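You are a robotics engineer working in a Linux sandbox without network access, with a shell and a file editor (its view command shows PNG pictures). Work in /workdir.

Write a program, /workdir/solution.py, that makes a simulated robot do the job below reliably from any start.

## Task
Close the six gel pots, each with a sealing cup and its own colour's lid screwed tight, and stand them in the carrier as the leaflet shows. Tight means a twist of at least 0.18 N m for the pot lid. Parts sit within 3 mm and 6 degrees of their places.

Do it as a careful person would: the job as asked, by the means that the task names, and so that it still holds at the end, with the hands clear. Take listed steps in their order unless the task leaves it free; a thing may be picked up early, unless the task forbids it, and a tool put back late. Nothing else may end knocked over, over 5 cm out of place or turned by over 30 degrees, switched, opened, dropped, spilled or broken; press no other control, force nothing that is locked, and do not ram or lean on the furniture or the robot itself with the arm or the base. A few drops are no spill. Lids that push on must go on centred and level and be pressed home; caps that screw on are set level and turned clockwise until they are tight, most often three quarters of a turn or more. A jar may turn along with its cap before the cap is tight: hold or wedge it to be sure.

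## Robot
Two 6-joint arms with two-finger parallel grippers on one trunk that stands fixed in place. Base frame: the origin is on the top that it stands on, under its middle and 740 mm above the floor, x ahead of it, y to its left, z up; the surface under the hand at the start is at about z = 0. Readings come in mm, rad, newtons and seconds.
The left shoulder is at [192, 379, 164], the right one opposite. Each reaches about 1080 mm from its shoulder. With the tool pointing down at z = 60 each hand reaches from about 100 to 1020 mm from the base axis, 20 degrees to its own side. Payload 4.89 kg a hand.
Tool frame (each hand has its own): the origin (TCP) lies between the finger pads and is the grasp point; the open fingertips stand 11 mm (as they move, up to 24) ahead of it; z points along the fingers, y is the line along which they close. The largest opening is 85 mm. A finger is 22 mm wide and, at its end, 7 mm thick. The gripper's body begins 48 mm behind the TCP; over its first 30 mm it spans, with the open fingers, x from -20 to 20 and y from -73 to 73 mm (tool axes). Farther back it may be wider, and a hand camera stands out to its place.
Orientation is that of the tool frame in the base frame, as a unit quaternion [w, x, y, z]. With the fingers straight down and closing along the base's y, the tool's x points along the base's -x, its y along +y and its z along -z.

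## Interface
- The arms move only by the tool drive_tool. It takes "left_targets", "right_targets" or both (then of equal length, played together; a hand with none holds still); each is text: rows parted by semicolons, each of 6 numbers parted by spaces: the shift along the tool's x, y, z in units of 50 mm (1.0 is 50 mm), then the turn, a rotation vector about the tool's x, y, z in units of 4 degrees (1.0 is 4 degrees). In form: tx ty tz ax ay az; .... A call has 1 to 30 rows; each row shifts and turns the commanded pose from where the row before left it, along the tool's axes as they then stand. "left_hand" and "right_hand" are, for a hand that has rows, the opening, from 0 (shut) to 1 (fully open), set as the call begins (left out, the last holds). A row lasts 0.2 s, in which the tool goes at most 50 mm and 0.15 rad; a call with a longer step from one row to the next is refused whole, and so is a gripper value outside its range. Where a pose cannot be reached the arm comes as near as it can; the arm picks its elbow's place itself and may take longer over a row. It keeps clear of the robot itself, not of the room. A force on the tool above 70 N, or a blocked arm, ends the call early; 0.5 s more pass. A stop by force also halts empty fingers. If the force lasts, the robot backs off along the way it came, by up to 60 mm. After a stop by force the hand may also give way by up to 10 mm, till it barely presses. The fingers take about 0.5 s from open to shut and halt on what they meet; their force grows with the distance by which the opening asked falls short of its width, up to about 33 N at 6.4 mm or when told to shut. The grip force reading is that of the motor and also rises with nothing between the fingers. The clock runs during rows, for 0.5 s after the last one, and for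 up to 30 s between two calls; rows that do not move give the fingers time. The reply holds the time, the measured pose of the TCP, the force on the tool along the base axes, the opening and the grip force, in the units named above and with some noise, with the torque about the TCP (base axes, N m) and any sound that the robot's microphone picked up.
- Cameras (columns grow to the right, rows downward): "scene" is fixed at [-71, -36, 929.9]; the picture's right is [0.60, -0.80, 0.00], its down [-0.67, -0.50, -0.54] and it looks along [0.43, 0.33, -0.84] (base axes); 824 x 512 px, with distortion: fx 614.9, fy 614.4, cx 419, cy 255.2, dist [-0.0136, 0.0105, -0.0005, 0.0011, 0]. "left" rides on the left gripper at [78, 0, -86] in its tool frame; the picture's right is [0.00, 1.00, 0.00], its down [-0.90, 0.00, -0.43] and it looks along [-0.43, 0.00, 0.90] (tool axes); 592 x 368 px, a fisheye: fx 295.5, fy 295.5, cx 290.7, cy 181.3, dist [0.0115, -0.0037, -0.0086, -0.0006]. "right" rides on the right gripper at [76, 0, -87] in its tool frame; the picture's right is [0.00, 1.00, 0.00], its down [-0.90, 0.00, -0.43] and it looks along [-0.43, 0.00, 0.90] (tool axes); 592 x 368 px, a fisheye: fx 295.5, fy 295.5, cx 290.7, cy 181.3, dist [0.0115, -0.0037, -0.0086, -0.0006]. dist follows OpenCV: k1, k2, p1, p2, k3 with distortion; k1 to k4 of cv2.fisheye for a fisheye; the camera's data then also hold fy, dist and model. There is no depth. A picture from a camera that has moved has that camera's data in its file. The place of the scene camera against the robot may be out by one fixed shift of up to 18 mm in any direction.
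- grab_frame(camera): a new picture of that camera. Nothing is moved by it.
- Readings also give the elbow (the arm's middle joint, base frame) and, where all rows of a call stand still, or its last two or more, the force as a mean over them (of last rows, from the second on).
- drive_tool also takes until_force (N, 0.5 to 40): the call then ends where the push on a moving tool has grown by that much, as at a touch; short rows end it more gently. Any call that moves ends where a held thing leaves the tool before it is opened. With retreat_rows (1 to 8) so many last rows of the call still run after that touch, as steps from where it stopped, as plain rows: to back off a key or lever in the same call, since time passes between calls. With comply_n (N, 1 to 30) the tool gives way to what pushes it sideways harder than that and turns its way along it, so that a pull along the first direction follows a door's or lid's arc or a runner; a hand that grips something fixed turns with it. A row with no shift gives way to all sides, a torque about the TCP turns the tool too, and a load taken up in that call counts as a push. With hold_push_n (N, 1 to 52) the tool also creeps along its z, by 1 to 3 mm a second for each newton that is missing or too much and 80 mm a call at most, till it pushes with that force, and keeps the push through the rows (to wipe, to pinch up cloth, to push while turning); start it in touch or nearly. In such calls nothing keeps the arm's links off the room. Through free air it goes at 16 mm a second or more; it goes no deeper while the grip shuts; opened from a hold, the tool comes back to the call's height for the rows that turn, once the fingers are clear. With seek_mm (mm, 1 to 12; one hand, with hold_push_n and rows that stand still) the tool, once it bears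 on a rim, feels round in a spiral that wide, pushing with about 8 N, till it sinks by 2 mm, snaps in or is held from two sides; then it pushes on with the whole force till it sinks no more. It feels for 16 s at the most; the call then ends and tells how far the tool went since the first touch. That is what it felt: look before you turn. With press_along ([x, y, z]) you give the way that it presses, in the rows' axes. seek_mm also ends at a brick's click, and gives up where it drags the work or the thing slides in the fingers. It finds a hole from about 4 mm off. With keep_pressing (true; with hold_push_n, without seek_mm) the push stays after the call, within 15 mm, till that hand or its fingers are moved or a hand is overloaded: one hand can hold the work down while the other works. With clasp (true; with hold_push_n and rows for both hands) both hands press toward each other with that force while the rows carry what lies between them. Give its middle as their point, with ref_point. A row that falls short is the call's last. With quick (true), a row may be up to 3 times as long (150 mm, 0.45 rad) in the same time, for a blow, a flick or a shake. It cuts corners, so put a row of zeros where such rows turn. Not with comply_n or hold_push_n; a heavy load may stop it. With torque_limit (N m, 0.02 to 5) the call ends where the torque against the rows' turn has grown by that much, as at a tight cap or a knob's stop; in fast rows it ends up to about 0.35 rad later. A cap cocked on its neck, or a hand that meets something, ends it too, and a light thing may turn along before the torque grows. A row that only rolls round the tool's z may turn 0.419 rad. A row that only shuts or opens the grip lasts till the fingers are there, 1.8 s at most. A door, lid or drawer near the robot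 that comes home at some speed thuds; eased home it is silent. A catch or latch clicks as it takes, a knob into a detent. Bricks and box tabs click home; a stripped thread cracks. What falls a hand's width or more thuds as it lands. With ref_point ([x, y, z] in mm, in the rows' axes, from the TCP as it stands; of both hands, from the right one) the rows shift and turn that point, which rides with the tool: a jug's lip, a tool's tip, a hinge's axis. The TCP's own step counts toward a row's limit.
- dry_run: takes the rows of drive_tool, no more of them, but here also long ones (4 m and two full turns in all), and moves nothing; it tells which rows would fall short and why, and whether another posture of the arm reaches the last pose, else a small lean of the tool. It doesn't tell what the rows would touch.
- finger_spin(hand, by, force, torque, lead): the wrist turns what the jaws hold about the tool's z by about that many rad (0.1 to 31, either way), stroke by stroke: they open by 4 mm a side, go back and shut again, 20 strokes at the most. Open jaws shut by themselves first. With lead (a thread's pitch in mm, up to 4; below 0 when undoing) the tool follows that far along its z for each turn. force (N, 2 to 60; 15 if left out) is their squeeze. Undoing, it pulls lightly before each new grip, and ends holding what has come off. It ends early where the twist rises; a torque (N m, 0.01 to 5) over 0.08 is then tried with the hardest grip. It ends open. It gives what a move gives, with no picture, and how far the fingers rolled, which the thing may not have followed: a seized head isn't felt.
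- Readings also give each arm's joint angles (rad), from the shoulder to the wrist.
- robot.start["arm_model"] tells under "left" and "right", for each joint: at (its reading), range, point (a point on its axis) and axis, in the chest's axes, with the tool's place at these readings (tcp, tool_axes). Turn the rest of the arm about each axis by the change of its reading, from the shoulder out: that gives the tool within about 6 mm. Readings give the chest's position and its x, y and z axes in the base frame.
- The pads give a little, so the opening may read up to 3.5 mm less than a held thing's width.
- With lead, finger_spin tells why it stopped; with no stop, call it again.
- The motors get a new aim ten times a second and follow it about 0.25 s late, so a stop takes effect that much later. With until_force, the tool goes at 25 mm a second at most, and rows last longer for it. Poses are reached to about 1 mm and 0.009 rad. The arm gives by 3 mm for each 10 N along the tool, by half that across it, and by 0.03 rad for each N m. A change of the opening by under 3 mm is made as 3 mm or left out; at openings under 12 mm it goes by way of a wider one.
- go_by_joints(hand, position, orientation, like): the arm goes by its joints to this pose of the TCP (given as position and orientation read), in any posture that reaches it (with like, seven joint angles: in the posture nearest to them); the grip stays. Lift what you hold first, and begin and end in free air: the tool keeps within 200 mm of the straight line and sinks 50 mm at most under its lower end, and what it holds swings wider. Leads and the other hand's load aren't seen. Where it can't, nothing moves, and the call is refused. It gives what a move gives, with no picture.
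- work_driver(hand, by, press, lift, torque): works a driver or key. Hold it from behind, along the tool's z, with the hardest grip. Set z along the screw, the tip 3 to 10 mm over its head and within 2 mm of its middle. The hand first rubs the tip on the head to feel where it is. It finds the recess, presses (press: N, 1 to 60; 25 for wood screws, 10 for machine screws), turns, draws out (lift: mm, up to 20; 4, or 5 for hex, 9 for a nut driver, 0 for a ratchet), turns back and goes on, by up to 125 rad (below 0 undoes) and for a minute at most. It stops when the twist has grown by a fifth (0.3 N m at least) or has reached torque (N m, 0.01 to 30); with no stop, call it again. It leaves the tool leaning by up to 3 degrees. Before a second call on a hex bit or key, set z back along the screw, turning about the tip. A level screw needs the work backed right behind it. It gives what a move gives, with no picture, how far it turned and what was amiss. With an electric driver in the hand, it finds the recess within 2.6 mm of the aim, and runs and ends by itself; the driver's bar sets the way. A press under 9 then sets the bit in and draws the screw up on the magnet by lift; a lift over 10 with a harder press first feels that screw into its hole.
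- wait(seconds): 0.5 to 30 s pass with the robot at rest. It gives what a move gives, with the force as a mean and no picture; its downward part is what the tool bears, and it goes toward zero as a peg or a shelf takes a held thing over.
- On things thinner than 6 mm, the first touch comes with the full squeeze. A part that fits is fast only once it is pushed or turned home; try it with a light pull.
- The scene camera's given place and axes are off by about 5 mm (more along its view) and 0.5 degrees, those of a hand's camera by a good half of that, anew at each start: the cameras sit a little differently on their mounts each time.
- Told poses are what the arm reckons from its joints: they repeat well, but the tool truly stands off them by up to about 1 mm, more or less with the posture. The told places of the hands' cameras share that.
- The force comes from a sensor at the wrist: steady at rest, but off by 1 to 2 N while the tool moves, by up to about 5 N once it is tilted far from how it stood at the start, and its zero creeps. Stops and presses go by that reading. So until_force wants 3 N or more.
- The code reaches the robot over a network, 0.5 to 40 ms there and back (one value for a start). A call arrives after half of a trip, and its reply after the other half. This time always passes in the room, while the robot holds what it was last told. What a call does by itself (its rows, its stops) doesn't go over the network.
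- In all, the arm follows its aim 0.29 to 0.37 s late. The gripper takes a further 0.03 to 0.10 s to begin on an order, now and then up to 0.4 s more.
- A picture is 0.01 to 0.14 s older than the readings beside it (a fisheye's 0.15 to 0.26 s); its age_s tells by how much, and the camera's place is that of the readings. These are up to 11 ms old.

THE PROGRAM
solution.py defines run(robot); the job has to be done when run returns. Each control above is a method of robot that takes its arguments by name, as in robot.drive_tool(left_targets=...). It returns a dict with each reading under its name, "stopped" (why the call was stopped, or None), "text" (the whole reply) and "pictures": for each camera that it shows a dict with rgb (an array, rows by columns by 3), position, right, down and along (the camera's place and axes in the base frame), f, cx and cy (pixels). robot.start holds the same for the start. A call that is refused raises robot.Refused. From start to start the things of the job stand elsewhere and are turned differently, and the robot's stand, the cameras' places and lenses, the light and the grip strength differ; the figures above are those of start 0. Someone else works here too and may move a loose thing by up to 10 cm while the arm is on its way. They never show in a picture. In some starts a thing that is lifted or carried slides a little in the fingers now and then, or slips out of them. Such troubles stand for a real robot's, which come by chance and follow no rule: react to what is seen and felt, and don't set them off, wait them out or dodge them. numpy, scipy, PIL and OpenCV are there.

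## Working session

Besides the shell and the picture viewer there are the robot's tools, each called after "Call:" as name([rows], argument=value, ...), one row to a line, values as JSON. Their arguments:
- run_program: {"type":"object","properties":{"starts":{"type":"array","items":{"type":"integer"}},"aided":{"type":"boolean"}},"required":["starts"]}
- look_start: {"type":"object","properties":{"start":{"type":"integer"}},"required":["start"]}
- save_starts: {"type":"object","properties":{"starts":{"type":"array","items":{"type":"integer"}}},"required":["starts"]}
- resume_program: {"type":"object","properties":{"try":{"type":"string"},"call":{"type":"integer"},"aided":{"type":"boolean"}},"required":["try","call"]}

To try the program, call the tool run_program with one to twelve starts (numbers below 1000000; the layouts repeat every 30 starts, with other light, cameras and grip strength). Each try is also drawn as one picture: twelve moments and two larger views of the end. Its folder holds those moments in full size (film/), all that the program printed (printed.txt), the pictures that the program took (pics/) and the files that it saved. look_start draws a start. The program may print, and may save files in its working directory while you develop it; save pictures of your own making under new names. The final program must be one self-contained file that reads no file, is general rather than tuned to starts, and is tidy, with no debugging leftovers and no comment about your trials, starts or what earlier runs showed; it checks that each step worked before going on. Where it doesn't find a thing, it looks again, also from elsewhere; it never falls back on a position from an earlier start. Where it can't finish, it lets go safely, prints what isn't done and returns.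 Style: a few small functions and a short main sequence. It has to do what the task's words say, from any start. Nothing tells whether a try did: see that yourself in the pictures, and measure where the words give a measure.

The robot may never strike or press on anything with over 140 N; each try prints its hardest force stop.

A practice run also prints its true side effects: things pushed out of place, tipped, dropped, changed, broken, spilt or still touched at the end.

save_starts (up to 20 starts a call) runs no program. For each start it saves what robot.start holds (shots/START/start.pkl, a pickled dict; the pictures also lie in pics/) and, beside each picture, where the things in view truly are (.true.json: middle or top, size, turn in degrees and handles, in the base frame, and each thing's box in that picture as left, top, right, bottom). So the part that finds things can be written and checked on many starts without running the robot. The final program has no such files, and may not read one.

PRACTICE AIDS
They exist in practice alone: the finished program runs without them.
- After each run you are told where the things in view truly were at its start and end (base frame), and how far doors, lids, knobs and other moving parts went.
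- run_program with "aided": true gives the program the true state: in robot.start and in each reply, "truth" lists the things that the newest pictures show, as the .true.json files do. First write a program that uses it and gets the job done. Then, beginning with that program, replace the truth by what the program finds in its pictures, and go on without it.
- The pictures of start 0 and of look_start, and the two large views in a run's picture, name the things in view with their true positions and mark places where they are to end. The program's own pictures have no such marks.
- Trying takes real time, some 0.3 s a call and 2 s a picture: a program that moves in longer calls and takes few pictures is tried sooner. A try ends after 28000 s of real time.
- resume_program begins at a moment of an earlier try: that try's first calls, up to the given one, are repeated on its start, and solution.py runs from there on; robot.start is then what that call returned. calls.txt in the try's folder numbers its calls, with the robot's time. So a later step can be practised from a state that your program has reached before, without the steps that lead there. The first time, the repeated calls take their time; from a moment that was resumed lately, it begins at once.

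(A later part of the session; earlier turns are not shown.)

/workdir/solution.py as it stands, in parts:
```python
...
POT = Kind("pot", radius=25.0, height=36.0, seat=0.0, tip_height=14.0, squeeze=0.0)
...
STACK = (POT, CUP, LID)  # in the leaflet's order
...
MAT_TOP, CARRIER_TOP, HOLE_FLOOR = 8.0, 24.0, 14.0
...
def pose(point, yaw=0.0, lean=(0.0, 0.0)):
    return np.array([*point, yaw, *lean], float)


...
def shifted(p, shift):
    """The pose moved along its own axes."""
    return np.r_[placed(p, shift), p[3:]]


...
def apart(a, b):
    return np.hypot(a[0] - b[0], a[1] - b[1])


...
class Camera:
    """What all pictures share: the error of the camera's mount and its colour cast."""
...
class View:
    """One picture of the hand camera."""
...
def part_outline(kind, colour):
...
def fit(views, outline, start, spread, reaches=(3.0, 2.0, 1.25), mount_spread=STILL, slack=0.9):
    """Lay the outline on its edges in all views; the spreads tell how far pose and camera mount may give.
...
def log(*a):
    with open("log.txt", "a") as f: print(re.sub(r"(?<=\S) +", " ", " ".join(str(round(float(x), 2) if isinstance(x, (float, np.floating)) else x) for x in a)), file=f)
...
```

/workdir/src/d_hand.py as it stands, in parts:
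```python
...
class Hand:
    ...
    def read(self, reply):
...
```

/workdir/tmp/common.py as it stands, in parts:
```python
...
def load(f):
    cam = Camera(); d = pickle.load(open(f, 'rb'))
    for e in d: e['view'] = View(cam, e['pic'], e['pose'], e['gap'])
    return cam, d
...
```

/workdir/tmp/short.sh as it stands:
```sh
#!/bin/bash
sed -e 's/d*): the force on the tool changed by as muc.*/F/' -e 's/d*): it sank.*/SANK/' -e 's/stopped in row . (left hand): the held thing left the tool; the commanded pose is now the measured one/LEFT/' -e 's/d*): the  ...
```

```bash
cd /workdir && cat tmp/common.py tmp/pics.py; cat > tmp/inhand.py <<'EOF'
import sys,glob,pickle,numpy as np
sys.path.insert(0,'/workdir')
from solution import *
np.set_printoptions(precision=2,suppress=True,linewidth=200)
opts={'old':(1.5,1.5,0,0,0,0),'a':(0.4,1.5,3,0,0,0),'b':(0.2,1.5,3,0,0,0),'c':(1.5,1.5,3,0,0,0),'d':(0.0,1.5,3,0,0,0)}
out={k:[] for k in opts}; base=[]
for d in sorted(glob.glob('runs/022_*')):
    for r in pickle.load(open(d+'/held.pkl','rb')):
        if r['kind']!='pot': continue
        cam=Camera(); cam.mount=r['mount']; cam.gains=r['gains']
        v=View(cam,r['pic'],r['pose'],r['gap'])
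        exp=shifted(r['pose'],r['offset'])
        t=[np.array(t['centre']) for t in r['truth'] if 'centre' in t and 'gel pot' in t['name'] and apart(t['centre'],exp)<15 and t['centre'][2]>60]
        if not t: continue
        t=t[0]-(0,0,18); base.append(exp[:3]-t)
        line=''
        for k,s in opts.items():
            f,sh=fit([v],part_outline(POT,r['colour']),exp,s,(4,3,2,1.25) if k!='old' else (3,2,1.25),slack=1.5)
            out[k].append(np.r_[f[:3]-t,sh]); line+=f" {k} {out[k][-1]}"
        if abs(base[-1][2])>1.5 or abs(out['a'][-1][2])>1.8: print(d[5:],base[-1],line)
print('exp',np.mean(base,0),np.std(base,0))
for k,v in out.items(): print(k,np.mean(v,0),np.std(v,0),np.abs(v).max(0),np.min(v,0)[3])
EOF
python tmp/inhand.py
```

```text
import pickle,glob,sys,time
import numpy as np
np.set_printoptions(precision=2, suppress=True, linewidth=170)
exec(''.join(open(f).read() for f in sorted(glob.glob('src/[a-c]_*.py'))))
FILES = sorted(glob.glob('runs/01[67]*/data.pkl'))
def load(f):
    cam = Camera(); d = pickle.load(open(f, 'rb'))
    for e in d: e['view'] = View(cam, e['pic'], e['pose'], e['gap'])
    return cam, d
def kind_of(t): return POT if 'gel' in t['name'] else CUP if 'cup' in t['name'] else LID
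import dataclasses
def calib(f):
    cam,d=load(f); vs=[e['view'] for e in d if e['tag']=='calib']
    p=np.array([369.5,200 if 'start10' in f else 300,24,0,0,0.])
    v=[e['view'] for e in d if e['tag']=='survey'][3]
    g=np.median(v.sample(placed(p,np.array([[(x,y,-16) for x in np.arange(-150,-100,5.)] for y in np.arange(-90,90,5.)])))[0].reshape(-1,3),0)
    cam.gains=(g.mean()/g).astype(np.float32)
    p,s=fit(vs,carrier_outline(['plum','lime','peach']),p,[20,20,0,.2,0,0],(8,5,3,2,1.25),[4,4,6,.01,.01,.01])
    return cam,d,p
def overlay(view,p,outline,size=116,zoom=2.25):
    c=view.pixels(placed(p,outline[:,:3])); m=c.mean(0)
    im=cv2.getRectSubPix(view.picture['rgb'],(size,size),(float(m[0]),float(m[1])))
    im=cv2.resize(im,None,fx=zoom,fy=zoom,interpolation=cv2.INTER_CUBIC)[...,::-1].copy()
    for u in (c-m+size/2)*zoom-.5: cv2.circle(im,(int(round(u[0])),int(round(u[1]))),0,(255,0,0),2)
    return im
def sheet(ims,cols,name='tmp/a.png'):
    ims=list(ims)
    while len(ims)%cols: ims.append(np.zeros_like(ims[0]))
    cv2.imwrite(name,np.vstack([np.hstack(ims[i:i+cols]) for i in range(0,len(ims),cols)]))
from common import *
import json,os
def run_views(run):
    R=pickle.load(open(f'runs/{run}/held.pkl','rb')); r=R[0]
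    cam=Camera(); cam.mount=r['mount'].copy(); cam.gains=r['gains']
    pic=r['pic']; A0=np.array([pic[n] for n in ('right','down','along')],float); T0=tool_axes(r['pose'])
    loc=(np.array(pic['position'])-r['pose'][:3])@T0; rel=A0@T0
    out={}
    for f in sorted(glob.glob(f'runs/{run}/pics/*_left.json'),key=lambda f:int(os.path.basename(f).split('_')[0])):
        j=json.load(open(f)); j['rgb']=cv2.imread(f[:-4]+'png')[...,::-1].copy(); j['position']=np.array(j['position'])
        A=np.array([j[n] for n in ('right','down','along')],float); T=np.linalg.inv(A)@rel
        T=Rotation.from_matrix(T).as_matrix(); lean=lean_to(-T[:,2]); up=turn([*lean,0]).T@T@FINGERS_DOWN
        p=pose(j['position']-T@loc,np.arctan2(up[1,0],up[0,0]),lean)
        v=View(cam,j,p,85 if p[2]>120 else 60); v.pose=p; out[int(os.path.basename(f).split('_')[0])]=v
    return cam,out
if __name__=='__main__':
    cam,V=run_views(sys.argv[1])
    print(' '.join('%d:%s'%(k,np.round(v.pose[:3]).astype(int).tolist()) for k,v in V.items() if int(sys.argv[2])<=k<=int(sys.argv[3]) and v.pose[2]<200).replace(', ',','))
022_start10 [-0.25  0.16  0.1 ]  old [-0.4   0.86  0.1   0.67] a [-2.22  0.56  2.72  0.79] b [-1.84  0.55  2.21  0.77] c [-2.49  0.56  3.07  0.82] d [-0.25  0.95  0.08  0.72]
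022_start10 [-0.74  0.08  3.3 ]  old [-2.69  0.39  3.3   0.95] a [-1.48  0.4   1.61  0.9 ] b [-1.27  0.39  1.36  0.9 ] c [-1.67  0.37  1.85  0.92] d [-0.74  0.35  0.7   0.88]
022_start10 [-0.18  0.4  -0.3 ]  old [-0.75  0.46 -0.3   0.57] a [-10.42   1.34   9.81   0.69] b [-0.2   1.3   0.22  0.67] c [-10.78   1.46  10.24   0.74] d [-0.18  0.47 -0.52  0.57]
022_start10 [-0.48  0.4   0.4 ]  old [0.33 1.14 0.4  0.65] a [-10.84   0.41  11.22   0.76] b [-0.51  1.13  1.68  0.77] c [-11.08   0.44  11.49   0.76] d [-0.48  1.07  1.7   0.74]
022_start10 [-1.3  -0.04  0.3 ]  old [0.11 0.48 0.3  0.87] a [-1.21  0.38  2.05  0.92] b [-1.27  0.37  2.13  0.92] c [-1.08  0.39  1.9   0.92] d [-1.3   0.37  2.15  0.92]
022_start10 [-0.44  0.07  0.  ]  old [0.28 0.91 0.   0.75] a [-1.49  0.61  2.51  0.92] b [-1.3   0.64  2.3   0.9 ] c [-1.68  0.55  2.74  0.9 ] d [-0.44  0.71  1.3   0.87]
022_start13 [-1.28  0.24  0.3 ]  old [-0.61  1.06  0.3   0.68] a [-1.77  1.43  2.22  0.78] b [-1.42  1.4   1.73  0.65] c [-2.67  1.73  3.52  0.85] d [-1.28  1.44  1.52  0.63]
022_start13 [-0.39  0.43  0.1 ]  old [-0.54  1.27  0.1   0.68] a [-1.55  1.42  1.83  0.67] b [-0.5   1.37  0.21  0.72] c [-1.88  1.52  2.23  0.68] d [-0.39  1.25 -0.19  0.68]
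022_start14 [-0.77  0.5  -0.2 ]  old [ 0.35  1.37 -0.2   0.62] a [-1.67  1.6   3.41  0.75] b [-1.06  1.59  2.47  0.77] c [ 2.65  0.96 -3.83  0.88] d [-0.77  1.53  2.04  0.72]
022_start14 [-0.38  0.6   0.4 ]  old [0.31 1.54 0.4  0.75] a [-0.79  1.55  2.16  0.78] b [-0.48  1.55  1.7   0.7 ] c [-1.01  1.6   2.5   0.82] d [-0.38  1.47  1.52  0.7 ]
022_start14 [0.01 0.33 0.3 ]  old [0.8  0.98 0.3  0.82] a [-0.92  1.09  2.85  0.9 ] b [-0.67  1.04  2.54  0.9 ] c [-1.06  1.08  3.03  0.9 ] d [0.01 1.08 1.71 0.95]
022_start14 [0.95 0.5  0.  ]  old [1.02 1.   0.   0.74] a [-0.36  0.59  2.48  0.59] b [0.92 0.35 0.47 0.64] c [-2.14  1.02  5.34  0.76] d [ 0.95 -0.05  0.49  0.62]
022_start14 [-0.66  0.26  0.3 ]  old [0.72 0.72 0.3  0.9 ] a [-0.42  0.84  1.93  0.97] b [-0.57  0.86  2.13  0.97] c [-0.23  0.81  1.66  0.97] d [-0.66  0.86  2.25  0.97]
022_start18 [ 0.43 -0.4   0.2 ]  old [-0.62 -1.01  0.2   0.66] a [-2.75 -0.8   3.24  0.87] b [-2.18 -0.86  2.43  0.84] c [-3.4  -0.9   4.21  0.87] d [ 0.43 -1.27 -1.1   0.55]
022_start18 [-1.92  0.29 -0.5 ]  old [-0.69 -0.64 -0.5   0.75] a [-2.59 -0.46  2.04  0.9 ] b [-2.36 -0.45  1.77  0.92] c [-2.77 -0.45  2.24  0.9 ] d [-1.92 -0.46  1.25  0.92]
022_start18 [-1.13  0.06  4.8 ]  old [-4.15 -0.95  4.8   0.77] a [-2.73 -0.9   2.54  0.74] b [-2.47 -0.88  2.19  0.72] c [-3.03 -0.87  2.97  0.77] d [-1.13 -1.22  0.09  0.73]
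022_start18 [-1.02 -0.13 -0.49]  old [-0.65 -0.67 -0.49  0.71] a [-3.53 -0.67  2.73  0.66] b [-1.14 -0.88  0.35  0.67] c [-13.16  -1.18  11.86   0.76] d [-1.02 -0.82  0.06  0.72]
022_start18 [-1.36  0.04 -0.19]  old [-0.7  -0.9  -0.19  0.7 ] a [-2.6  -0.73  2.53  0.88] b [-2.23 -0.81  2.09  0.9 ] c [-2.81 -0.7   2.78  0.9 ] d [-1.36 -0.66  1.05  0.88]
022_start22 [ 1.04  0.13 -0.6 ]  old [ 1.   -0.39 -0.6   0.72] a [-2.14 -0.28  4.56  0.89] b [-1.8  -0.12  4.07  0.82] c [-2.33 -0.32  4.81  0.92] d [1.04 1.13 0.08 0.56]
022_start22 [ 1.   -0.17 -0.5 ]  old [ 0.87 -0.1  -0.5   0.56] a [-1.56 -0.04  3.34  0.79] b [-0.96  0.06  2.48  0.82] c [-2.41 -0.27  4.47  0.82] d [1.   0.33 0.07 0.7 ]
022_start22 [ 0.65 -0.53  0.2 ]  old [ 0.92 -0.68  0.2   0.78] a [-1.61 -1.12  4.25  0.92] b [-0.04 -0.98  1.74  0.74] c [-1.81 -1.11  4.54  0.92] d [ 0.65 -0.71  0.69  0.74]
022_start22 [ 0.99  0.3  -0.3 ]  old [ 1.56  0.3  -0.3   0.74] a [-0.21  0.32  1.85  0.71] b [0.37 0.37 1.17 0.68] c [-0.74  0.29  2.41  0.71] d [0.99 0.44 0.6  0.69]
022_start22 [1.06 0.14 0.7 ]  old [ 1.77 -0.15  0.7   0.78] a [ 0.55 -0.34  2.27  0.87] b [ 0.75 -0.29  2.04  0.85] c [ 0.35 -0.33  2.5   0.9 ] d [ 1.06 -0.27  1.68  0.85]
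022_start23 [ 1.08 -0.03  0.2 ]  old [0.62 1.1  0.2  0.8 ] a [-2.98  1.22  6.3   0.95] b [-2.83  1.21  6.13  0.95] c [-3.08  1.23  6.43  0.95] d [ 1.08  1.48 -0.24  0.59]
022_start23 [0.25 0.3  0.2 ]  old [0.62 1.59 0.2  0.82] a [-1.79  1.33  4.15  0.92] b [-1.14  1.09  3.29  0.89] c [-1.96  1.34  4.35  0.92] d [0.25 0.9  1.72 0.69]
022_start23 [0.99 0.47 0.  ]  old [0.95 1.73 0.   0.78] a [-0.35  1.69  1.98  0.97] b [-0.17  1.69  1.75  0.97] c [-0.47  1.71  2.14  0.97] d [0.99 1.73 0.38 0.92]
022_start23 [0.3  0.36 0.5 ]  old [0.51 1.3  0.5  0.74] a [-2.33  1.54  5.28  0.81] b [-2.09  1.57  4.96  0.87] c [-2.45  1.53  5.44  0.81] d [0.3  1.66 1.06 0.56]
022_start25 [-0.25  0.17  0.4 ]  old [ 1.17 -0.28  0.4   0.56] a [-1.98  1.02  5.13  0.82] b [-1.76  1.02  4.85  0.82] c [-2.13  1.01  5.32  0.85] d [-0.25  0.76  2.95  0.72]
022_start25 [0.82 0.34 0.3 ]  old [1.54 1.42 0.3  0.68] a [-0.24  1.28  2.81  0.85] b [0.08 1.31 2.41 0.85] c [-0.47  1.27  3.1   0.85] d [0.82 1.34 1.51 0.77]
022_start25 [ 0.38  0.89 -0.2 ]  old [ 1.11  1.34 -0.2   0.54] a [-2.05  1.72  4.51  0.95] b [-1.75  1.79  4.14  0.9 ] c [-2.24  1.7   4.76  0.95] d [0.38 0.93 1.56 0.59]
022_start25 [0.99 1.   0.3 ]  old [0.6  2.49 0.3  0.69] a [-3.06  1.84  6.55  0.82] b [-2.67  1.8   6.1   0.81] c [-3.18  1.86  6.68  0.81] d [0.99 0.94 1.19 0.46]
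022_start25 [1.01 0.69 0.3 ]  old [1.09 1.49 0.3  0.68] a [-0.48  1.69  2.38  0.85] b [-0.18  1.71  2.    0.8 ] c [-0.73  1.71  2.68  0.85] d [1.01 1.51 0.55 0.68]
022_start25 [ 0.8   0.47 -0.5 ]  old [ 1.96  0.74 -0.5   0.62] a [-3.54  1.47  5.56  0.95] b [-3.26  1.43  5.21  0.95] c [-3.79  1.49  5.9   0.95] d [0.8  1.17 1.23 0.64]
022_start28 [1.7  0.33 0.2 ]  old [ 1.43 -0.23  0.2   0.79] a [-0.05 -0.41  2.17  0.97] b [ 0.08 -0.37  2.02  0.95] c [-0.17 -0.41  2.32  0.97] d [ 1.7  -0.18  0.22  0.67]
022_start28 [1.46 0.53 0.5 ]  old [1.12 0.54 0.5  0.72] a [-1.54 -0.32  4.99  0.76] b [-1.2  -0.22  4.57  0.71] c [-1.76 -0.36  5.24  0.78] d [1.46 1.08 0.72 0.72]
022_start28 [0.94 0.3  0.1 ]  old [ 1.   -0.66  0.1   0.74] a [-0.4  -0.93  2.01  0.95] b [-0.22 -0.85  1.81  0.92] c [-0.65 -0.86  2.29  0.95] d [ 0.94 -0.54  0.44  0.79]
022_start28 [ 1.26 -0.31  0.4 ]  old [ 1.34 -0.37  0.4   0.67] a [ 0.12 -0.71  2.04  0.74] b [ 0.64 -0.52  1.42  0.72] c [-0.44 -0.79  2.61  0.74] d [ 1.26 -0.46  0.64  0.62]
022_start3 [ 0.16 -0.4   0.6 ]  old [0.27 0.5  0.6  0.6 ] a [-2.3   0.45  4.96  0.8 ] b [0.05 0.71 1.13 0.57] c [-2.84  0.19  5.85  0.89] d [0.16 0.64 0.81 0.57]
022_start3 [-0.71  0.27  0.4 ]  old [0.3  1.08 0.4  0.85] a [-0.8   1.08  1.92  0.88] b [-0.73  1.09  1.84  0.88] c [-0.99  1.09  2.17  0.88] d [-0.71  1.09  1.81  0.88]
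022_start3 [ 0.43 -0.34 -0.3 ]  old [ 0.68  0.07 -0.3   0.64] a [-1.25  0.03  2.58  0.89] b [-0.99  0.05  2.27  0.87] c [-1.5   0.01  2.85  0.95] d [0.43 0.34 0.58 0.72]
022_start3 [ 0.81  0.33 -0.3 ]  old [ 0.67  1.46 -0.3   0.6 ] a [-2.4   0.81  4.89  0.82] b [-2.01  0.69  4.41  0.81] c [-2.6   0.78  5.16  0.82] d [0.81 2.31 0.19 0.66]
022_start3 [ 0.64  0.4  -0.1 ]  old [ 0.95  0.81 -0.1   0.79] a [-0.46  1.04  1.89  0.95] b [-0.25  1.04  1.63  0.9 ] c [-0.63  1.03  2.1   0.95] d [0.64 0.88 0.58 0.85]
022_start3 [0.63 0.13 0.2 ]  old [0.51 0.13 0.2  0.74] a [-1.02  0.44  2.55  0.87] b [-0.69  0.5   2.15  0.87] c [-1.22  0.45  2.77  0.87] d [0.63 0.49 0.45 0.78]
022_start4 [ 0.49 -0.54  0.39]  old [-0.73 -1.55  0.39  0.75] a [-1.86 -1.26  2.5   0.68] b [-0.83 -1.31  0.79  0.76] c [-2.39 -1.3   3.27  0.84] d [ 0.49 -1.74 -1.44  0.78]
022_start4 [ 1.32 -0.6   0.2 ]  old [ 0.31 -1.78  0.2   0.69] a [-1.4  -1.65  2.75  0.82] b [-0.97 -1.75  2.18  0.82] c [-1.65 -1.69  3.08  0.84] d [ 1.32 -1.96 -1.14  0.55]
022_start4 [ 0.25 -0.54 -0.  ]  old [-0.03 -1.36 -0.    0.69] a [ 1.62 -1.75 -2.24  0.92] b [ 1.28 -1.82 -1.88  0.92] c [-2.77 -1.2   4.76  0.76] d [ 0.25 -1.81 -0.71  0.79]
022_start4 [ 0.21 -0.27  0.4 ]  old [ 0.22 -1.29  0.4   0.72] a [-1.7  -1.16  3.28  0.92] b [-1.34 -1.03  2.88  0.92] c [-1.87 -1.11  3.48  0.95] d [ 0.21 -1.08  0.6   0.69]
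022_start4 [-0.6  0.2 -0.5]  old [ 0.61 -1.11 -0.5   0.75] a [-1.14 -1.03  2.05  0.97] b [-0.95 -1.05  1.81  0.97] c [-1.28 -1.03  2.23  0.97] d [-0.6  -1.03  1.39  0.95]
022_start4 [ 0.75 -0.3   0.2 ]  old [ 0.14 -1.67  0.2   0.77] a [-1.58 -1.47  2.74  0.97] b [-1.37 -1.43  2.5   0.97] c [-1.74 -1.47  2.94  0.97] d [ 0.75 -1.17  0.07  0.74]
022_start7 [ 0.17  0.43 -0.1 ]  old [ 0.85  1.11 -0.1   0.68] a [-2.58  1.28  5.47  0.89] b [-2.4   1.3   5.26  0.89] c [-2.62  1.29  5.51  0.89] d [0.17 1.72 1.56 0.46]
022_start7 [0.43 0.37 0.2 ]  old [1.11 1.45 0.2  0.74] a [-0.86  0.64  3.31  0.79] b [-0.54  0.62  2.95  0.82] c [-1.61  1.09  4.31  0.84] d [0.43 0.48 1.87 0.74]
022_start7 [-0.69  0.39 -0.1 ]  old [ 0.37  1.35 -0.1   0.79] a [-1.45  1.33  2.38  0.89] b [-1.22  1.33  2.12  0.87] c [-1.69  1.44  2.67  0.92] d [-0.69  1.5   1.51  0.92]
022_start7 [1.44 0.57 0.3 ]  old [1.21 1.66 0.3  0.7 ] a [-0.14  2.06  2.53  0.76] b [0.29 2.1  1.93 0.82] c [-0.92  1.78  3.59  0.79] d [1.44 2.37 0.38 0.68]
022_start8 [-1.11  0.53  0.11]  old [-0.61  1.07  0.11  0.6 ] a [-3.61  1.16  4.61  0.87] b [-2.33  1.4   2.84  0.72] c [-3.95  1.12  5.08  0.89] d [-1.11  1.48  1.12  0.53]
022_start8 [-1.46  0.3  -0.1 ]  old [-0.8   1.23 -0.1   0.68] a [-3.37  1.47  3.73  0.92] b [-3.06  1.5   3.34  0.92] c [-3.62  1.42  4.02  0.92] d [-1.46  1.5   1.34  0.77]
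022_start8 [-1.91  1.07  0.5 ]  old [-1.24  1.89  0.5   0.85] a [-3.08  2.02  2.85  0.97] b [-2.92  1.97  2.67  0.95] c [-3.23  2.03  3.02  0.97] d [-1.91  2.07  1.55  0.97]
exp [0.16 0.22 0.13] [0.91 0.4  0.74]
old [0.35 0.52 0.13 0.74] [0.98 1.01 0.74 0.09] [4.15 2.49 4.8  0.97] 0.5384615384615384
a [-1.55  0.55  2.85  0.85] [1.91 1.03 1.97 0.09] [10.84  2.06 11.22  0.97] 0.5897435897435898
b [-0.85  0.56  2.01  0.84] [1.09 1.03 1.52 0.09] [3.26 2.1  6.13 0.97] 0.575
c [-2.02  0.55  3.42  0.87] [2.35 1.03 2.29 0.08] [13.16  2.03 11.86  0.97] 0.6842105263157895
d [0.16 0.58 0.65 0.75] [0.91 1.04 0.9  0.13] [1.92 2.37 2.95 0.97] 0.46153846153846156
```

View /workdir/runs/022_start7/film.png

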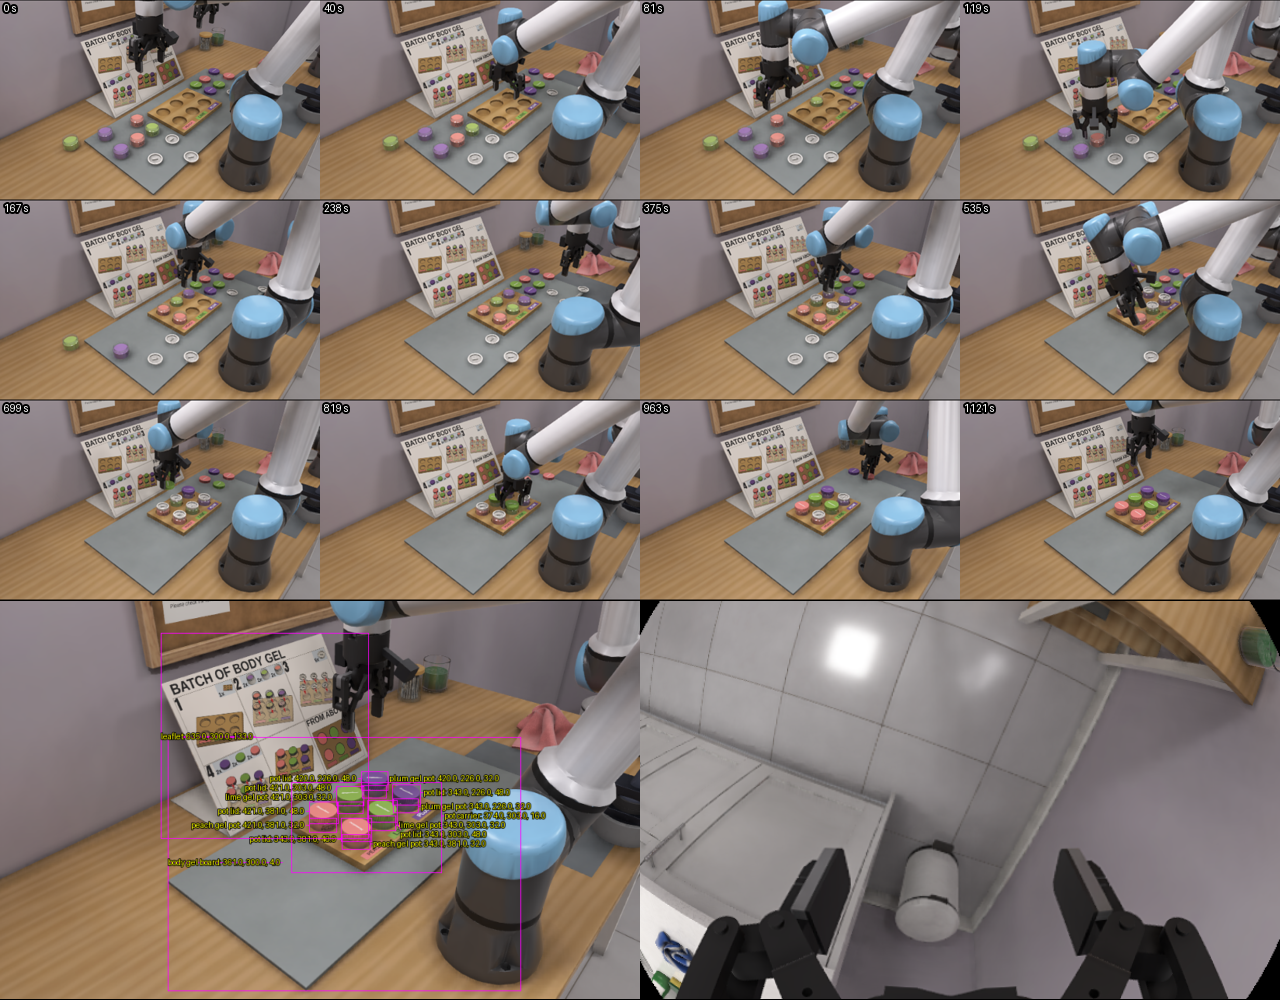

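```bash
cd /workdir && ls runs/022_start7 runs/022_start7/film; cat start0/pics/000_scene.true.json 2>/dev/null | head -c 1500; ls start0/pics shots | head -20
```

```text
runs/022_start7:
calls.txt
film
film.png
held.pkl
log.txt
pics
printed.txt
solution.py

runs/022_start7/film:
00_0s.png
01_40s.png
02_81s.png
03_119s.png
04_167s.png
05_238s.png
06_375s.png
07_535s.png
08_699s.png
09_819s.png
10_963s.png
11_1121s.png
shots:
0
1
10
11
12
13
14
15
16
17
18
19
2
20
21
22
23
24
25
```

```bash
cd /workdir && cat > tmp/creep.py <<'EOF'
import re,glob,sys,numpy as np
np.set_printoptions(precision=2,suppress=True,linewidth=200)
def arrs(s): return [np.array([float(x) for x in m.split()]) for m in re.findall(r"\[([-\d. e]+)\]",s)]
res={}
for d in sorted(glob.glob('runs/%s_*'%sys.argv[1])):
    L=open(d+'/log.txt').read().splitlines()
    last=None; tot=np.zeros(2)
    for l in L:
        w=l.split()
        if w[0]=='seen':
            a=arrs(l); hole=a[0]-a[1]; key=(w[2],w[3]); st=int(w[1])
            if last and last[0]==key and st==last[1]+1:
                res.setdefault((st,sought),[]).append(hole-last[2]); tot+=hole-last[2]
            last=(key,st,hole); sought=False
        if w[0]=='sought': sought=True
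    print(d,tot)
for k in sorted(res):
    v=np.array(res[k]); print(k,len(v),v.mean(0),v.std(0))
EOF
python tmp/creep.py 022; python - <<'EOF'
import json,glob
for s in range(30):
    try:
        t=json.load(open(glob.glob(f'/workdir/shots/{s}/pics/*scene.true.json')[0]))
    except Exception as e: print(s,e); continue
    t=t if isinstance(t,list) else t.get('things',t)
    print(s,[(x['name'],x.get('centre'),x.get('yaw')) for x in t if 'carrier' in x['name'] or 'board' in x['name']], end=' | ')
EOF
```

```text
runs/022_start10 [-0.6 -1.3]
runs/022_start13 [-0.7  4.5]
runs/022_start14 [0. 2.]
runs/022_start18 [1.1 0.8]
runs/022_start22 [2.  0.1]
runs/022_start23 [-0.4 -1.5]
runs/022_start25 [1.9 0.3]
runs/022_start28 [2.9 0. ]
runs/022_start3 [ 5.1 -3.6]
runs/022_start4 [2.3 0.7]
runs/022_start7 [4.8 4. ]
runs/022_start8 [-0.5  0.9]
(1, False) 67 [-0.04 -0.1 ] [0.21 0.19]
(1, True) 5 [-0.42 -0.96] [1.01 1.25]
(2, False) 51 [-0.02  0.02] [0.2  0.22]
(2, True) 20 [ 0.14 -0.07] [0.23 0.3 ]
(3, False) 42 [0.32 0.29] [0.37 0.33]
(3, True) 24 [0.33 0.28] [0.46 0.71]
0 [] | 1 [] | 2 [] | 3 [] | 4 [] | 5 [] | 6 [] | 7 [] | 8 [] | 9 [] | 10 [] | 11 [] | 12 [] | 13 [] | 14 [] | 15 [] | 16 [] | 17 [] | 18 [] | 19 [] | 20 [] | 21 [] | 22 [] | 23 [] | 24 [] | 25 [] | 26 [] | 27 [] | 28 [] | 29 [] | 
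```

```bash
cd /workdir && ls shots/3 shots/3/pics; python - <<'EOF'
import json,glob
for s in range(30):
    out=set()
    for f in glob.glob(f'/workdir/shots/{s}/pics/*.true.json'):
        t=json.load(open(f))
        t=t if isinstance(t,list) else t.get('things',t)
        out|={(x['name'][-7:],tuple(x.get('centre',())),x.get('yaw')) for x in t if 'carrier' in x['name'] or 'board' in x['name']}
    print(s,out)
EOF
grep -h calib runs/022_*/log.txt; grep -E "seen|twist|sought|lowered" runs/022_start7/log.txt | bash tmp/short.sh | tail -64
```

```text
shots/3:
pics
start.pkl

shots/3/pics:
000_left.json
000_left.png
000_left.true.json
000_right.json
000_right.png
000_right.true.json
000_scene.json
000_scene.png
000_scene.true.json
0 set()
1 set()
2 set()
3 set()
4 set()
5 set()
6 set()
7 set()
8 set()
9 set()
10 set()
11 set()
12 set()
13 set()
14 set()
15 set()
16 set()
17 set()
18 set()
19 set()
20 set()
21 set()
22 set()
23 set()
24 set()
25 set()
26 set()
27 set()
28 set()
29 set()
calib [368.6 200.2 24. 0. ] 1.0 [-1.4 0.7 -0. ] [ 0.2 -0.1 0.5]
calib [368.8 300.9 24. -0. ] 1.0 [ 2.3 -1.5 -0.2] [ 0.2 0.5 -1.1]
calib [369.7 300.6 24. -0. ] 1.0 [ 2.4 -0.5 -4.2] [-0.1 0.2 -0.5]
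calib [368.3 298.9 24. -0. ] 1.0 [-0.3 -1. -5. ] [-0.1 0.6 -0.3]
calib [369.8 298.9 24. 0. ] 1.0 [ 2.1 0.6 -0.2] [-0.1 -0.5 0.5]
calib [369.9 301.4 24. -0. ] 1.0 [-0. 0.5 -0.5] [ 0.1 0.1 -0.5]
calib [369.8 301.5 24. -0. ] 1.0 [-3.5 1.3 -3.9] [-0.2 -0.6 -0.2]
calib [369.7 299.4 24. -0. ] 1.0 [-0.3 1.4 6.6] [-0.1 0.2 -0.7]
calib [369.5 300.5 24. -0. ] 1.0 [ 0.7 1. -3.3] [ 0. 0.2 -0.5]
calib [369. 298. 24. -0.] 1.0 [-0.2 -0.8 0.9] [-0.2 0.1 -1. ]
calib [369.7 301.3 24. -0. ] 1.0 [ 0.7 -1.4 0.8] [ 0.5 -0.5 0.4]
calib [368.4 301.2 24. 0. ] 0.99 [ 0. -3.8 1.4] [ 0.4 -0.4 0.1]
 seen 0 plum 1 [337.5 223.7] -hole [-0.3 -0. ] 0.95 0.97 
 lowered [ 0.6 -0.3 -0.1] [ 1.3 0. -0.6] d): the force on the to
 seen 1 plum 1 [337.9 223.5] -hole [0.1 0.1] 1.0 1.0 pot[337. 222. 32.]
 seen 0 lime 1 [337.4 301.4] -hole [-0.5 -0.1] 0.95 0.97 
 lowered [ 0.6 -0.1 0.4] [ 0.8 -0.2 0.4] d): the force on the to
 seen 1 lime 1 [337.8 301.4] -hole [ 0.1 -0.2] 1.0 1.0 pot[337. 300. 32.]
 seen 1 lime 0 [415.3 301.4] -hole [-0.6 0.3] 1.0 1.0 pot[414. 300. 32.]
 lowered [ 0. -0.1 4.2] [ 0.5 -0.9 0.7] ): the force on the too
 seen 2 lime 0 [416. 301.9] -hole [0.2 0.5] 1.0 1.0 pot[415. 301. 32.] cup[415. 300. 47.]
 seen 1 lime 1 [337.8 301.2] -hole [ 0.1 -0.2] 0.96 1.0 pot[337. 300. 32.]
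 lowered [-0. -0.2 6. ] [ 0.9 -1.1 0.3] ): the force on the too
 sought [ 1.1 -0.4 1.9] [-1.1 2.7 7. ] 
 seen 2 lime 1 [339.1 302. ] -hole [1.1 0.5] 0.97 1.0 pot[338. 300. 32.] cup[338. 300. 47.]
 seen 1 plum 0 [415.1 223.3] -hole [-0.8 -0.3] 1.0 1.0 pot[414. 222. 32.]
 lowered [0.4 0.5 3.3] [ 0.5 -0.2 -0.2] d): the force on the to
 seen 2 plum 0 [415.9 224.7] -hole [0. 1.2] 1.0 1.0 cup[415. 223. 47.] pot[415. 223. 32.]
 seen 1 plum 1 [338.2 223.6] -hole [0.1 0. ] 0.97 1.0 pot[337. 222. 32.]
 lowered [0.1 0.3 5.8] [ 0.6 -0.6 0.5] ): the force on the too
 sought [0.1 1.9 2.1] [ -1.7 -10.3 8.3] 
 seen 2 plum 1 [337.9 225. ] -hole [-0.4 1.3] 0.97 1.0 cup[337. 223. 47.] pot[337. 223. 32.]
 seen 1 peach 0 [415.5 379.3] -hole [-0.3 -0.5] 0.82 0.97 pot[415. 378. 32.]
 lowered [ 0.1 -0.3 5.6] [ 0.8 -0.6 0.5] ): the force on the too
 sought [2.6 0.7 3.1] [-6.4 -0.9 10.6] 
 seen 2 peach 0 [416.5 380. ] -hole [0.4 0.4] 0.83 1.0 pot[415. 379. 32.] cup[416. 379. 47.]
 seen 1 peach 1 [338.1 378.4] -hole [-0.1 -0.8] 0.87 0.97 pot[337. 377. 32.]
 lowered [-0.4 -0.4 5.5] [ 1. -0.1 0.3] ): the force on the too
 seen 2 peach 1 [337.9 379. ] -hole [-0.3 -0.5] 0.87 1.0 pot[338. 378. 32.] cup[337. 378. 47.]
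 seen 2 plum 0 [416.3 224.9] -hole [0. 1.1] 0.82 1.0 cup[415. 223. 47.] pot[415. 223. 32.]
 lowered [ 0.1 -0.2 3.1] [ 1.5 -0.2 0.8] d): the force on the to
 twist 0.12 [ 0.3 -3.5 10.5] by 241 at [ 0.5 -0.3 -1.2] [-0.1 -1.6 14.4] cup[417. 224. 47.]y-122t1 pot[417. 223. 32.]y-13t1
 twist 0.2 [-0.1 -2.1 23.5] by 215 at [-0.1 -0.8 -1.6] [ 2. -0.1 2.5] d): the torque grew by cup[417. 224. 47.]y-124 pot[416. 224. 32.]y-15
 twist 0.27 [-0.8 -1.6 26.7] by 1 at [ 0.2 -0.2 0.1] [ 1.1 -1.4 2. ] ): the torque grew by t cup[417. 224. 47.]y-124 pot[417. 224. 32.]y-15
 seen 3 plum 0 [417.3 225.5] -hole [0.1 1. ] 0.82 1.0 cup[417. 224. 47.] pot[417. 224. 32.]
 seen 2 lime 0 [417.2 302.7] -hole [0.2 0.5] 0.93 1.0 pot[416. 302. 32.] cup[416. 301. 47.]
 lowered [-0.4 0.2 3.3] [0.8 0.2 1.1] d): the force on the to
 twist 0.12 [ 0.1 -2.2 7.8] by 240 at [-0.1 1.2 -2.1] [-2.4 4. 11.6] pot[418. 301. 32.]y-69 cup[418. 301. 47.]y-89 lid[418. 301. 49.]y75
 twist 0.2 [-2.8 -1. 27.2] by 212 at [ 0.5 -0.6 -2.8] [ 1.1 -0.7 0.3] d): the torque grew by pot[418. 302. 32.]y-66 cup[418. 301. 47.]y-86 lid[418. 302. 48.]y-135
 twist 0.27 [ 2. -1.4 26.3] by 1 at [ 0.4 -0.3 0.4] [ 1.2 -1.5 2.6] ): the torque grew by t pot[418. 302. 32.]y-67 cup[419. 301. 47.]y-87 lid[418. 302. 48.]y-136
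 seen 3 lime 0 [418.5 303.2] -hole [0.9 0.4] 0.93 1.0 pot[418. 302. 32.] cup[418. 302. 47.] lid[418. 302. 48.]
 seen 2 lime 1 [340.8 303.2] -hole [1.2 0.5] 0.94 1.0 pot[340. 301. 32.] cup[340. 302. 47.]
 lowered [ 0. -0.3 3.5] [ 0.6 -0.6 1.8] d): the force on the to
 twist 0.12 [-1.2 -5.6 10.6] by 240 at [-0.5 0.6 -2.2] [-2. 0. 13.3] pot[341. 302. 32.]y146 cup[341. 303. 47.]y-62 lid[341. 302. 49.]y30
 twist 0.2 [-1.1 -0.7 23.2] by 214 at [-0.3 -0.6 -1.9] [ 0.9 -0.7 2.9] d): the torque grew by pot[341. 302. 32.]y145 cup[341. 303. 47.]y-63 lid[341. 302. 48.]y176
 twist 0.27 [ 0.3 1.2 26. ] by 2 at [-0.8 -0.3 -0.7] [ 0.8 -0.3 2.9] ): the torque grew by t pot[341. 302. 32.]y144 cup[341. 303. 47.]y-63 lid[341. 302. 48.]y175
 seen 3 lime 1 [341.3 303.8] -hole [0.5 0.4] 0.95 1.0 pot[341. 302. 32.] cup[341. 303. 47.] lid[341. 302. 48.]
 seen 2 peach 0 [418.7 381.6] -hole [0.4 0.4] 0.8 1.0 pot[418. 381. 32.] cup[418. 380. 47.]
 lowered [0.3 0. 8.8] [ 0.6 -0.6 1.7] ): the force on the too
 sought [-0.6 -2.6 4.3] [0.5 1. 1.6] SANK
 twist 0.12 [-1.6 -0.2 9. ] by 241 at [-0.6 0.6 -2.5] [-2.7 -1.6 11.7] pot[419. 381. 32.]y-113 cup[419. 381. 47.]y57 lid[419. 381. 49.]y30
 twist 0.2 [ 0.5 -0.6 23.9] by 213 at [-0.3 -0.3 -2.2] [ 1.4 -2.1 2.3] d): the torque grew by pot[420. 380. 32.]y-114 cup[420. 380. 47.]y57 lid[420. 380. 48.]y177
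 twist 0.27 [-0.2 -1.2 27.1] by 1 at [ 0.5 -0.3 -0.2] [ 1.4 -1.4 2.1] ): the torque grew by t pot[420. 381. 32.]y-114 cup[420. 380. 47.]y57 lid[420. 381. 48.]y177
 seen 3 peach 0 [420. 381.9] -hole [1. 0.2] 0.8 1.0 pot[420. 381. 32.] cup[420. 380. 47.] lid[420. 381. 48.]
 seen 2 peach 1 [341.5 381.3] -hole [ 0. -0.5] 0.84 1.0 pot[341. 380. 32.] cup[340. 380. 47.]
 lowered [ 0.2 -0.2 3.6] [ 0.4 -0.1 2. ] d): the force on the to
 twist 0.12 [-1.1 -0.6 9.5] by 240 at [-0.2 1.2 -1.7] [-4.2 1.1 13.7] pot[342. 381. 32.]y-44 cup[342. 381. 47.]y-125 lid[342. 381. 49.]y-152
 twist 0.2 [-1.1 -3.3 23.5] by 214 at [-0.1 0.6 -1.8] [ 0.8 -1.9 2.2] d): the torque grew by pot[342. 381. 32.]y-44 cup[342. 381. 47.]y-124 lid[342. 381. 48.]y-6
 twist 0.27 [-0.5 -0.6 25.5] by 1 at [-0.1 -0.4 0.7] [ 0.8 -1.4 1.5] ): the torque grew by t pot[343. 381. 32.]y-45 cup[343. 380. 47.]y-126 lid[343. 381. 48.]y-7
 seen 3 peach 1 [342.8 382. ] -hole [ 0.8 -0.1] 0.87 1.0 pot[343. 381. 32.] cup[342. 381. 47.] lid[343. 381. 48.]
 seen 2 plum 1 [341.7 227.4] -hole [-0.4 1.3] 0.84 1.0 cup[341. 226. 47.] pot[340. 226. 32.]
 lowered [ 0.1 -0.4 3.1] [ 0.6 -0.2 1.2] d): the force on the to
 twist 0.12 [-1.3 -0.6 8.9] by 241 at [-0.1 -0.6 -2.3] [-0.4 -2.9 11. ] cup[342. 226. 47.]y-88 pot[342. 226. 32.]y-62
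 twist 0.2 [-1.5 0.5 22.9] by 215 at [ 0.6 -0.9 -1.9] [-0.1 -0.6 2.6] d): the torque grew by cup[343. 226. 47.]y-89 pot[342. 226. 32.]y-63
 twist 0.27 [-0.4 -2.4 25.3] by 1 at [-0.5 -0.4 0.1] [ 1.4 -1.4 1.2] ): the torque grew by t cup[343. 226. 47.]y-90 pot[343. 226. 32.]y-64
 seen 3 plum 1 [343.1 227.6] -hole [0.6 0.9] 0.87 1.0 cup[343. 226. 47.] pot[343. 226. 32.]
```

```bash
cd /workdir && cat > tmp/cuptilt.py <<'EOF'
import sys,glob,pickle,numpy as np
sys.path.insert(0,'/workdir')
from solution import *
np.set_printoptions(precision=2,suppress=True,linewidth=200)
out={2:[],3:[]}
for d in sorted(glob.glob('runs/022_*')):
    for r in pickle.load(open(d+'/held.pkl','rb')):
        if r['tag']!='seen' or r['seen']<2: continue
        kind=STACK[r['seen']-1]
        cam=Camera(); cam.mount=r['mount']; cam.gains=r['gains']
        v=View(cam,r['pic'],r['pose'],r['gap'])
        start=pose((r['pose'][0]-42,r['pose'][1],HOLE_FLOOR+kind.seat))
        p,sh=fit([v],part_outline(kind,r['colour']),start,(1.5,1.5,0,0,0,0),slack=1.5)
        f,sh2=fit([v],part_outline(kind,r['colour']),p,(3,3,3,0,.1,.1),(2,1.25),slack=1.0)
        row=np.r_[f[2]-start[2],np.degrees(f[4:]),sh2,r['kind'] is not None]
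        out[r['seen']].append(row)
        if np.hypot(*row[1:3])>2.2 or abs(row[0])>1.3: print(d[5:],kind.name,r['colour'],r['row'],row)
for k,v in out.items():
    v=np.array(v)
    for h in (0,1):
        w=v[v[:,-1]==h]
        if len(w): print(k,h,len(w),w.mean(0),w.std(0))
EOF
python tmp/cuptilt.py; grep -h -B1 "seen 2" runs/022_*/log.txt | grep pressed | python -c "
import sys,re,numpy as np
v=np.array([[float(x) for x in re.findall(r'-?\d+\.?\d*',l)] for l in sys.stdin])
print(np.sort(v[:,6])); print(np.sort(v[:,7])); print(np.sort(v[:,3]))"
```

```text
022_start10 lid plum 0 [-0.16  0.27 -2.79  1.    0.  ]
022_start10 lid lime 0 [-0.12 -0.58 -2.72  1.    0.  ]
022_start13 lid plum 0 [-0.04 -0.3  -2.23  1.    0.  ]
022_start14 lid lime 0 [ 0.2   0.28 -3.18  1.    0.  ]
022_start18 lid plum 0 [-0.75 -0.   -5.15  1.    0.  ]
022_start18 lid lime 0 [-0.4  -0.36 -3.5   1.    0.  ]
022_start18 lid peach 0 [-0.28 -0.42 -3.42  0.97  0.  ]
022_start18 lid plum 1 [-0.12 -0.72 -2.6   1.    0.  ]
022_start22 lid plum 0 [-0.13 -0.65 -2.18  1.    0.  ]
022_start22 lid lime 0 [ 0.22 -1.25 -1.96  1.    0.  ]
022_start22 lid peach 0 [ 0.32 -1.04 -2.49  1.    0.  ]
022_start23 cup peach 0 [ 1.36  3.42 -0.07  1.    0.  ]
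022_start25 lid plum 0 [-0.1   0.61 -4.23  0.98  0.  ]
022_start25 lid lime 0 [ 0.12  0.03 -2.93  1.    0.  ]
022_start3 lid lime 0 [ 0.24 -1.02 -2.21  1.    0.  ]
022_start4 lid lime 0 [ 0.44 -0.43 -2.61  1.    0.  ]
022_start7 lid peach 0 [ 0.33 -0.37 -2.69  1.    0.  ]
022_start8 lid plum 0 [ 0.03  0.3  -2.38  0.95  0.  ]
022_start8 lid lime 0 [-0.2  -1.15 -2.7   1.    0.  ]
2 0 71 [ 0.06 -0.19  0.33  1.    0.  ] [0.23 0.5  0.31 0.01 0.  ]
2 1 66 [ 0.1  -0.32  0.41  1.    1.  ] [0.19 0.24 0.34 0.01 0.  ]
3 0 66 [ 0.32 -0.35 -1.47  1.    0.  ] [0.37 0.48 1.11 0.01 0.  ]
[-1.9 -1.7 -1.3 -1.1 -1.1 -1.  -1.  -1.  -0.9 -0.9 -0.8 -0.8 -0.8 -0.8
 -0.7 -0.7 -0.7 -0.7 -0.7 -0.7 -0.6 -0.6 -0.6 -0.6 -0.6 -0.6 -0.5 -0.5
 -0.5 -0.5 -0.5 -0.4 -0.4 -0.4 -0.4 -0.4 -0.4 -0.4 -0.4 -0.4 -0.3 -0.3
 -0.3 -0.3 -0.3 -0.3 -0.3 -0.2 -0.2 -0.2 -0.2 -0.2 -0.2 -0.2 -0.1 -0.1
 -0.1 -0.1 -0.1 -0.1 -0.  -0.   0.1  0.1  0.1  0.2  0.3  0.3  0.4  0.4
  0.8]
[30.2 32.3 32.5 32.8 32.8 32.8 32.8 32.8 32.8 32.8 32.8 32.8 32.8 32.8
 32.9 32.9 33.1 33.2 33.2 33.3 33.3 33.5 33.5 33.5 33.5 33.5 33.5 33.5
 33.5 33.5 33.6 33.6 33.6 33.6 33.6 33.6 33.7 33.7 33.7 33.7 33.7 34.
 34.  34.  34.  34.  34.  34.  34.1 34.3 34.3 34.3 34.3 34.3 34.3 34.3
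 34.3 34.4 34.4 34.4 34.6 34.7 34.8 34.8 34.8 34.8 34.8 34.9 35.1 35.9
 38.9]
[ 5.2 31.1 31.1 31.2 31.2 31.4 31.4 31.4 31.5 31.5 31.6 31.7 31.7 31.9
 32.  32.  32.  32.  32.1 32.1 32.1 32.1 32.1 32.1 32.1 32.3 32.3 32.6
 32.6 32.7 32.7 32.7 32.8 32.8 32.8 32.9 32.9 32.9 32.9 32.9 33.  33.
 33.  33.  33.  33.  33.1 33.1 33.1 33.1 33.1 33.3 33.3 33.3 33.4 33.4
 33.4 33.4 33.4 33.5 33.5 33.5 33.6 33.8 33.9 34.1 34.1 34.2 34.7 34.8
 35. ]
```

```bash
cd /workdir && cat > tmp/inhand2.py <<'EOF'
import sys,glob,pickle,numpy as np
sys.path.insert(0,'/workdir')
from solution import *
ims=[]
for d in ['runs/022_start25','runs/022_start4','runs/022_start18']:
    for r in [r for r in pickle.load(open(d+'/held.pkl','rb')) if r['kind']=='pot'][::2][:3]:
        im=r['pic']['rgb'][150:368,150:440,::-1]
        ims.append(cv2.resize(im,None,fx=1.5,fy=1.5,interpolation=cv2.INTER_CUBIC))
cv2.imwrite('tmp/a.png',np.vstack([np.hstack(ims[i:i+3]) for i in (0,3,6)]))
EOF
python tmp/inhand2.py
```

```text
(no output)
```

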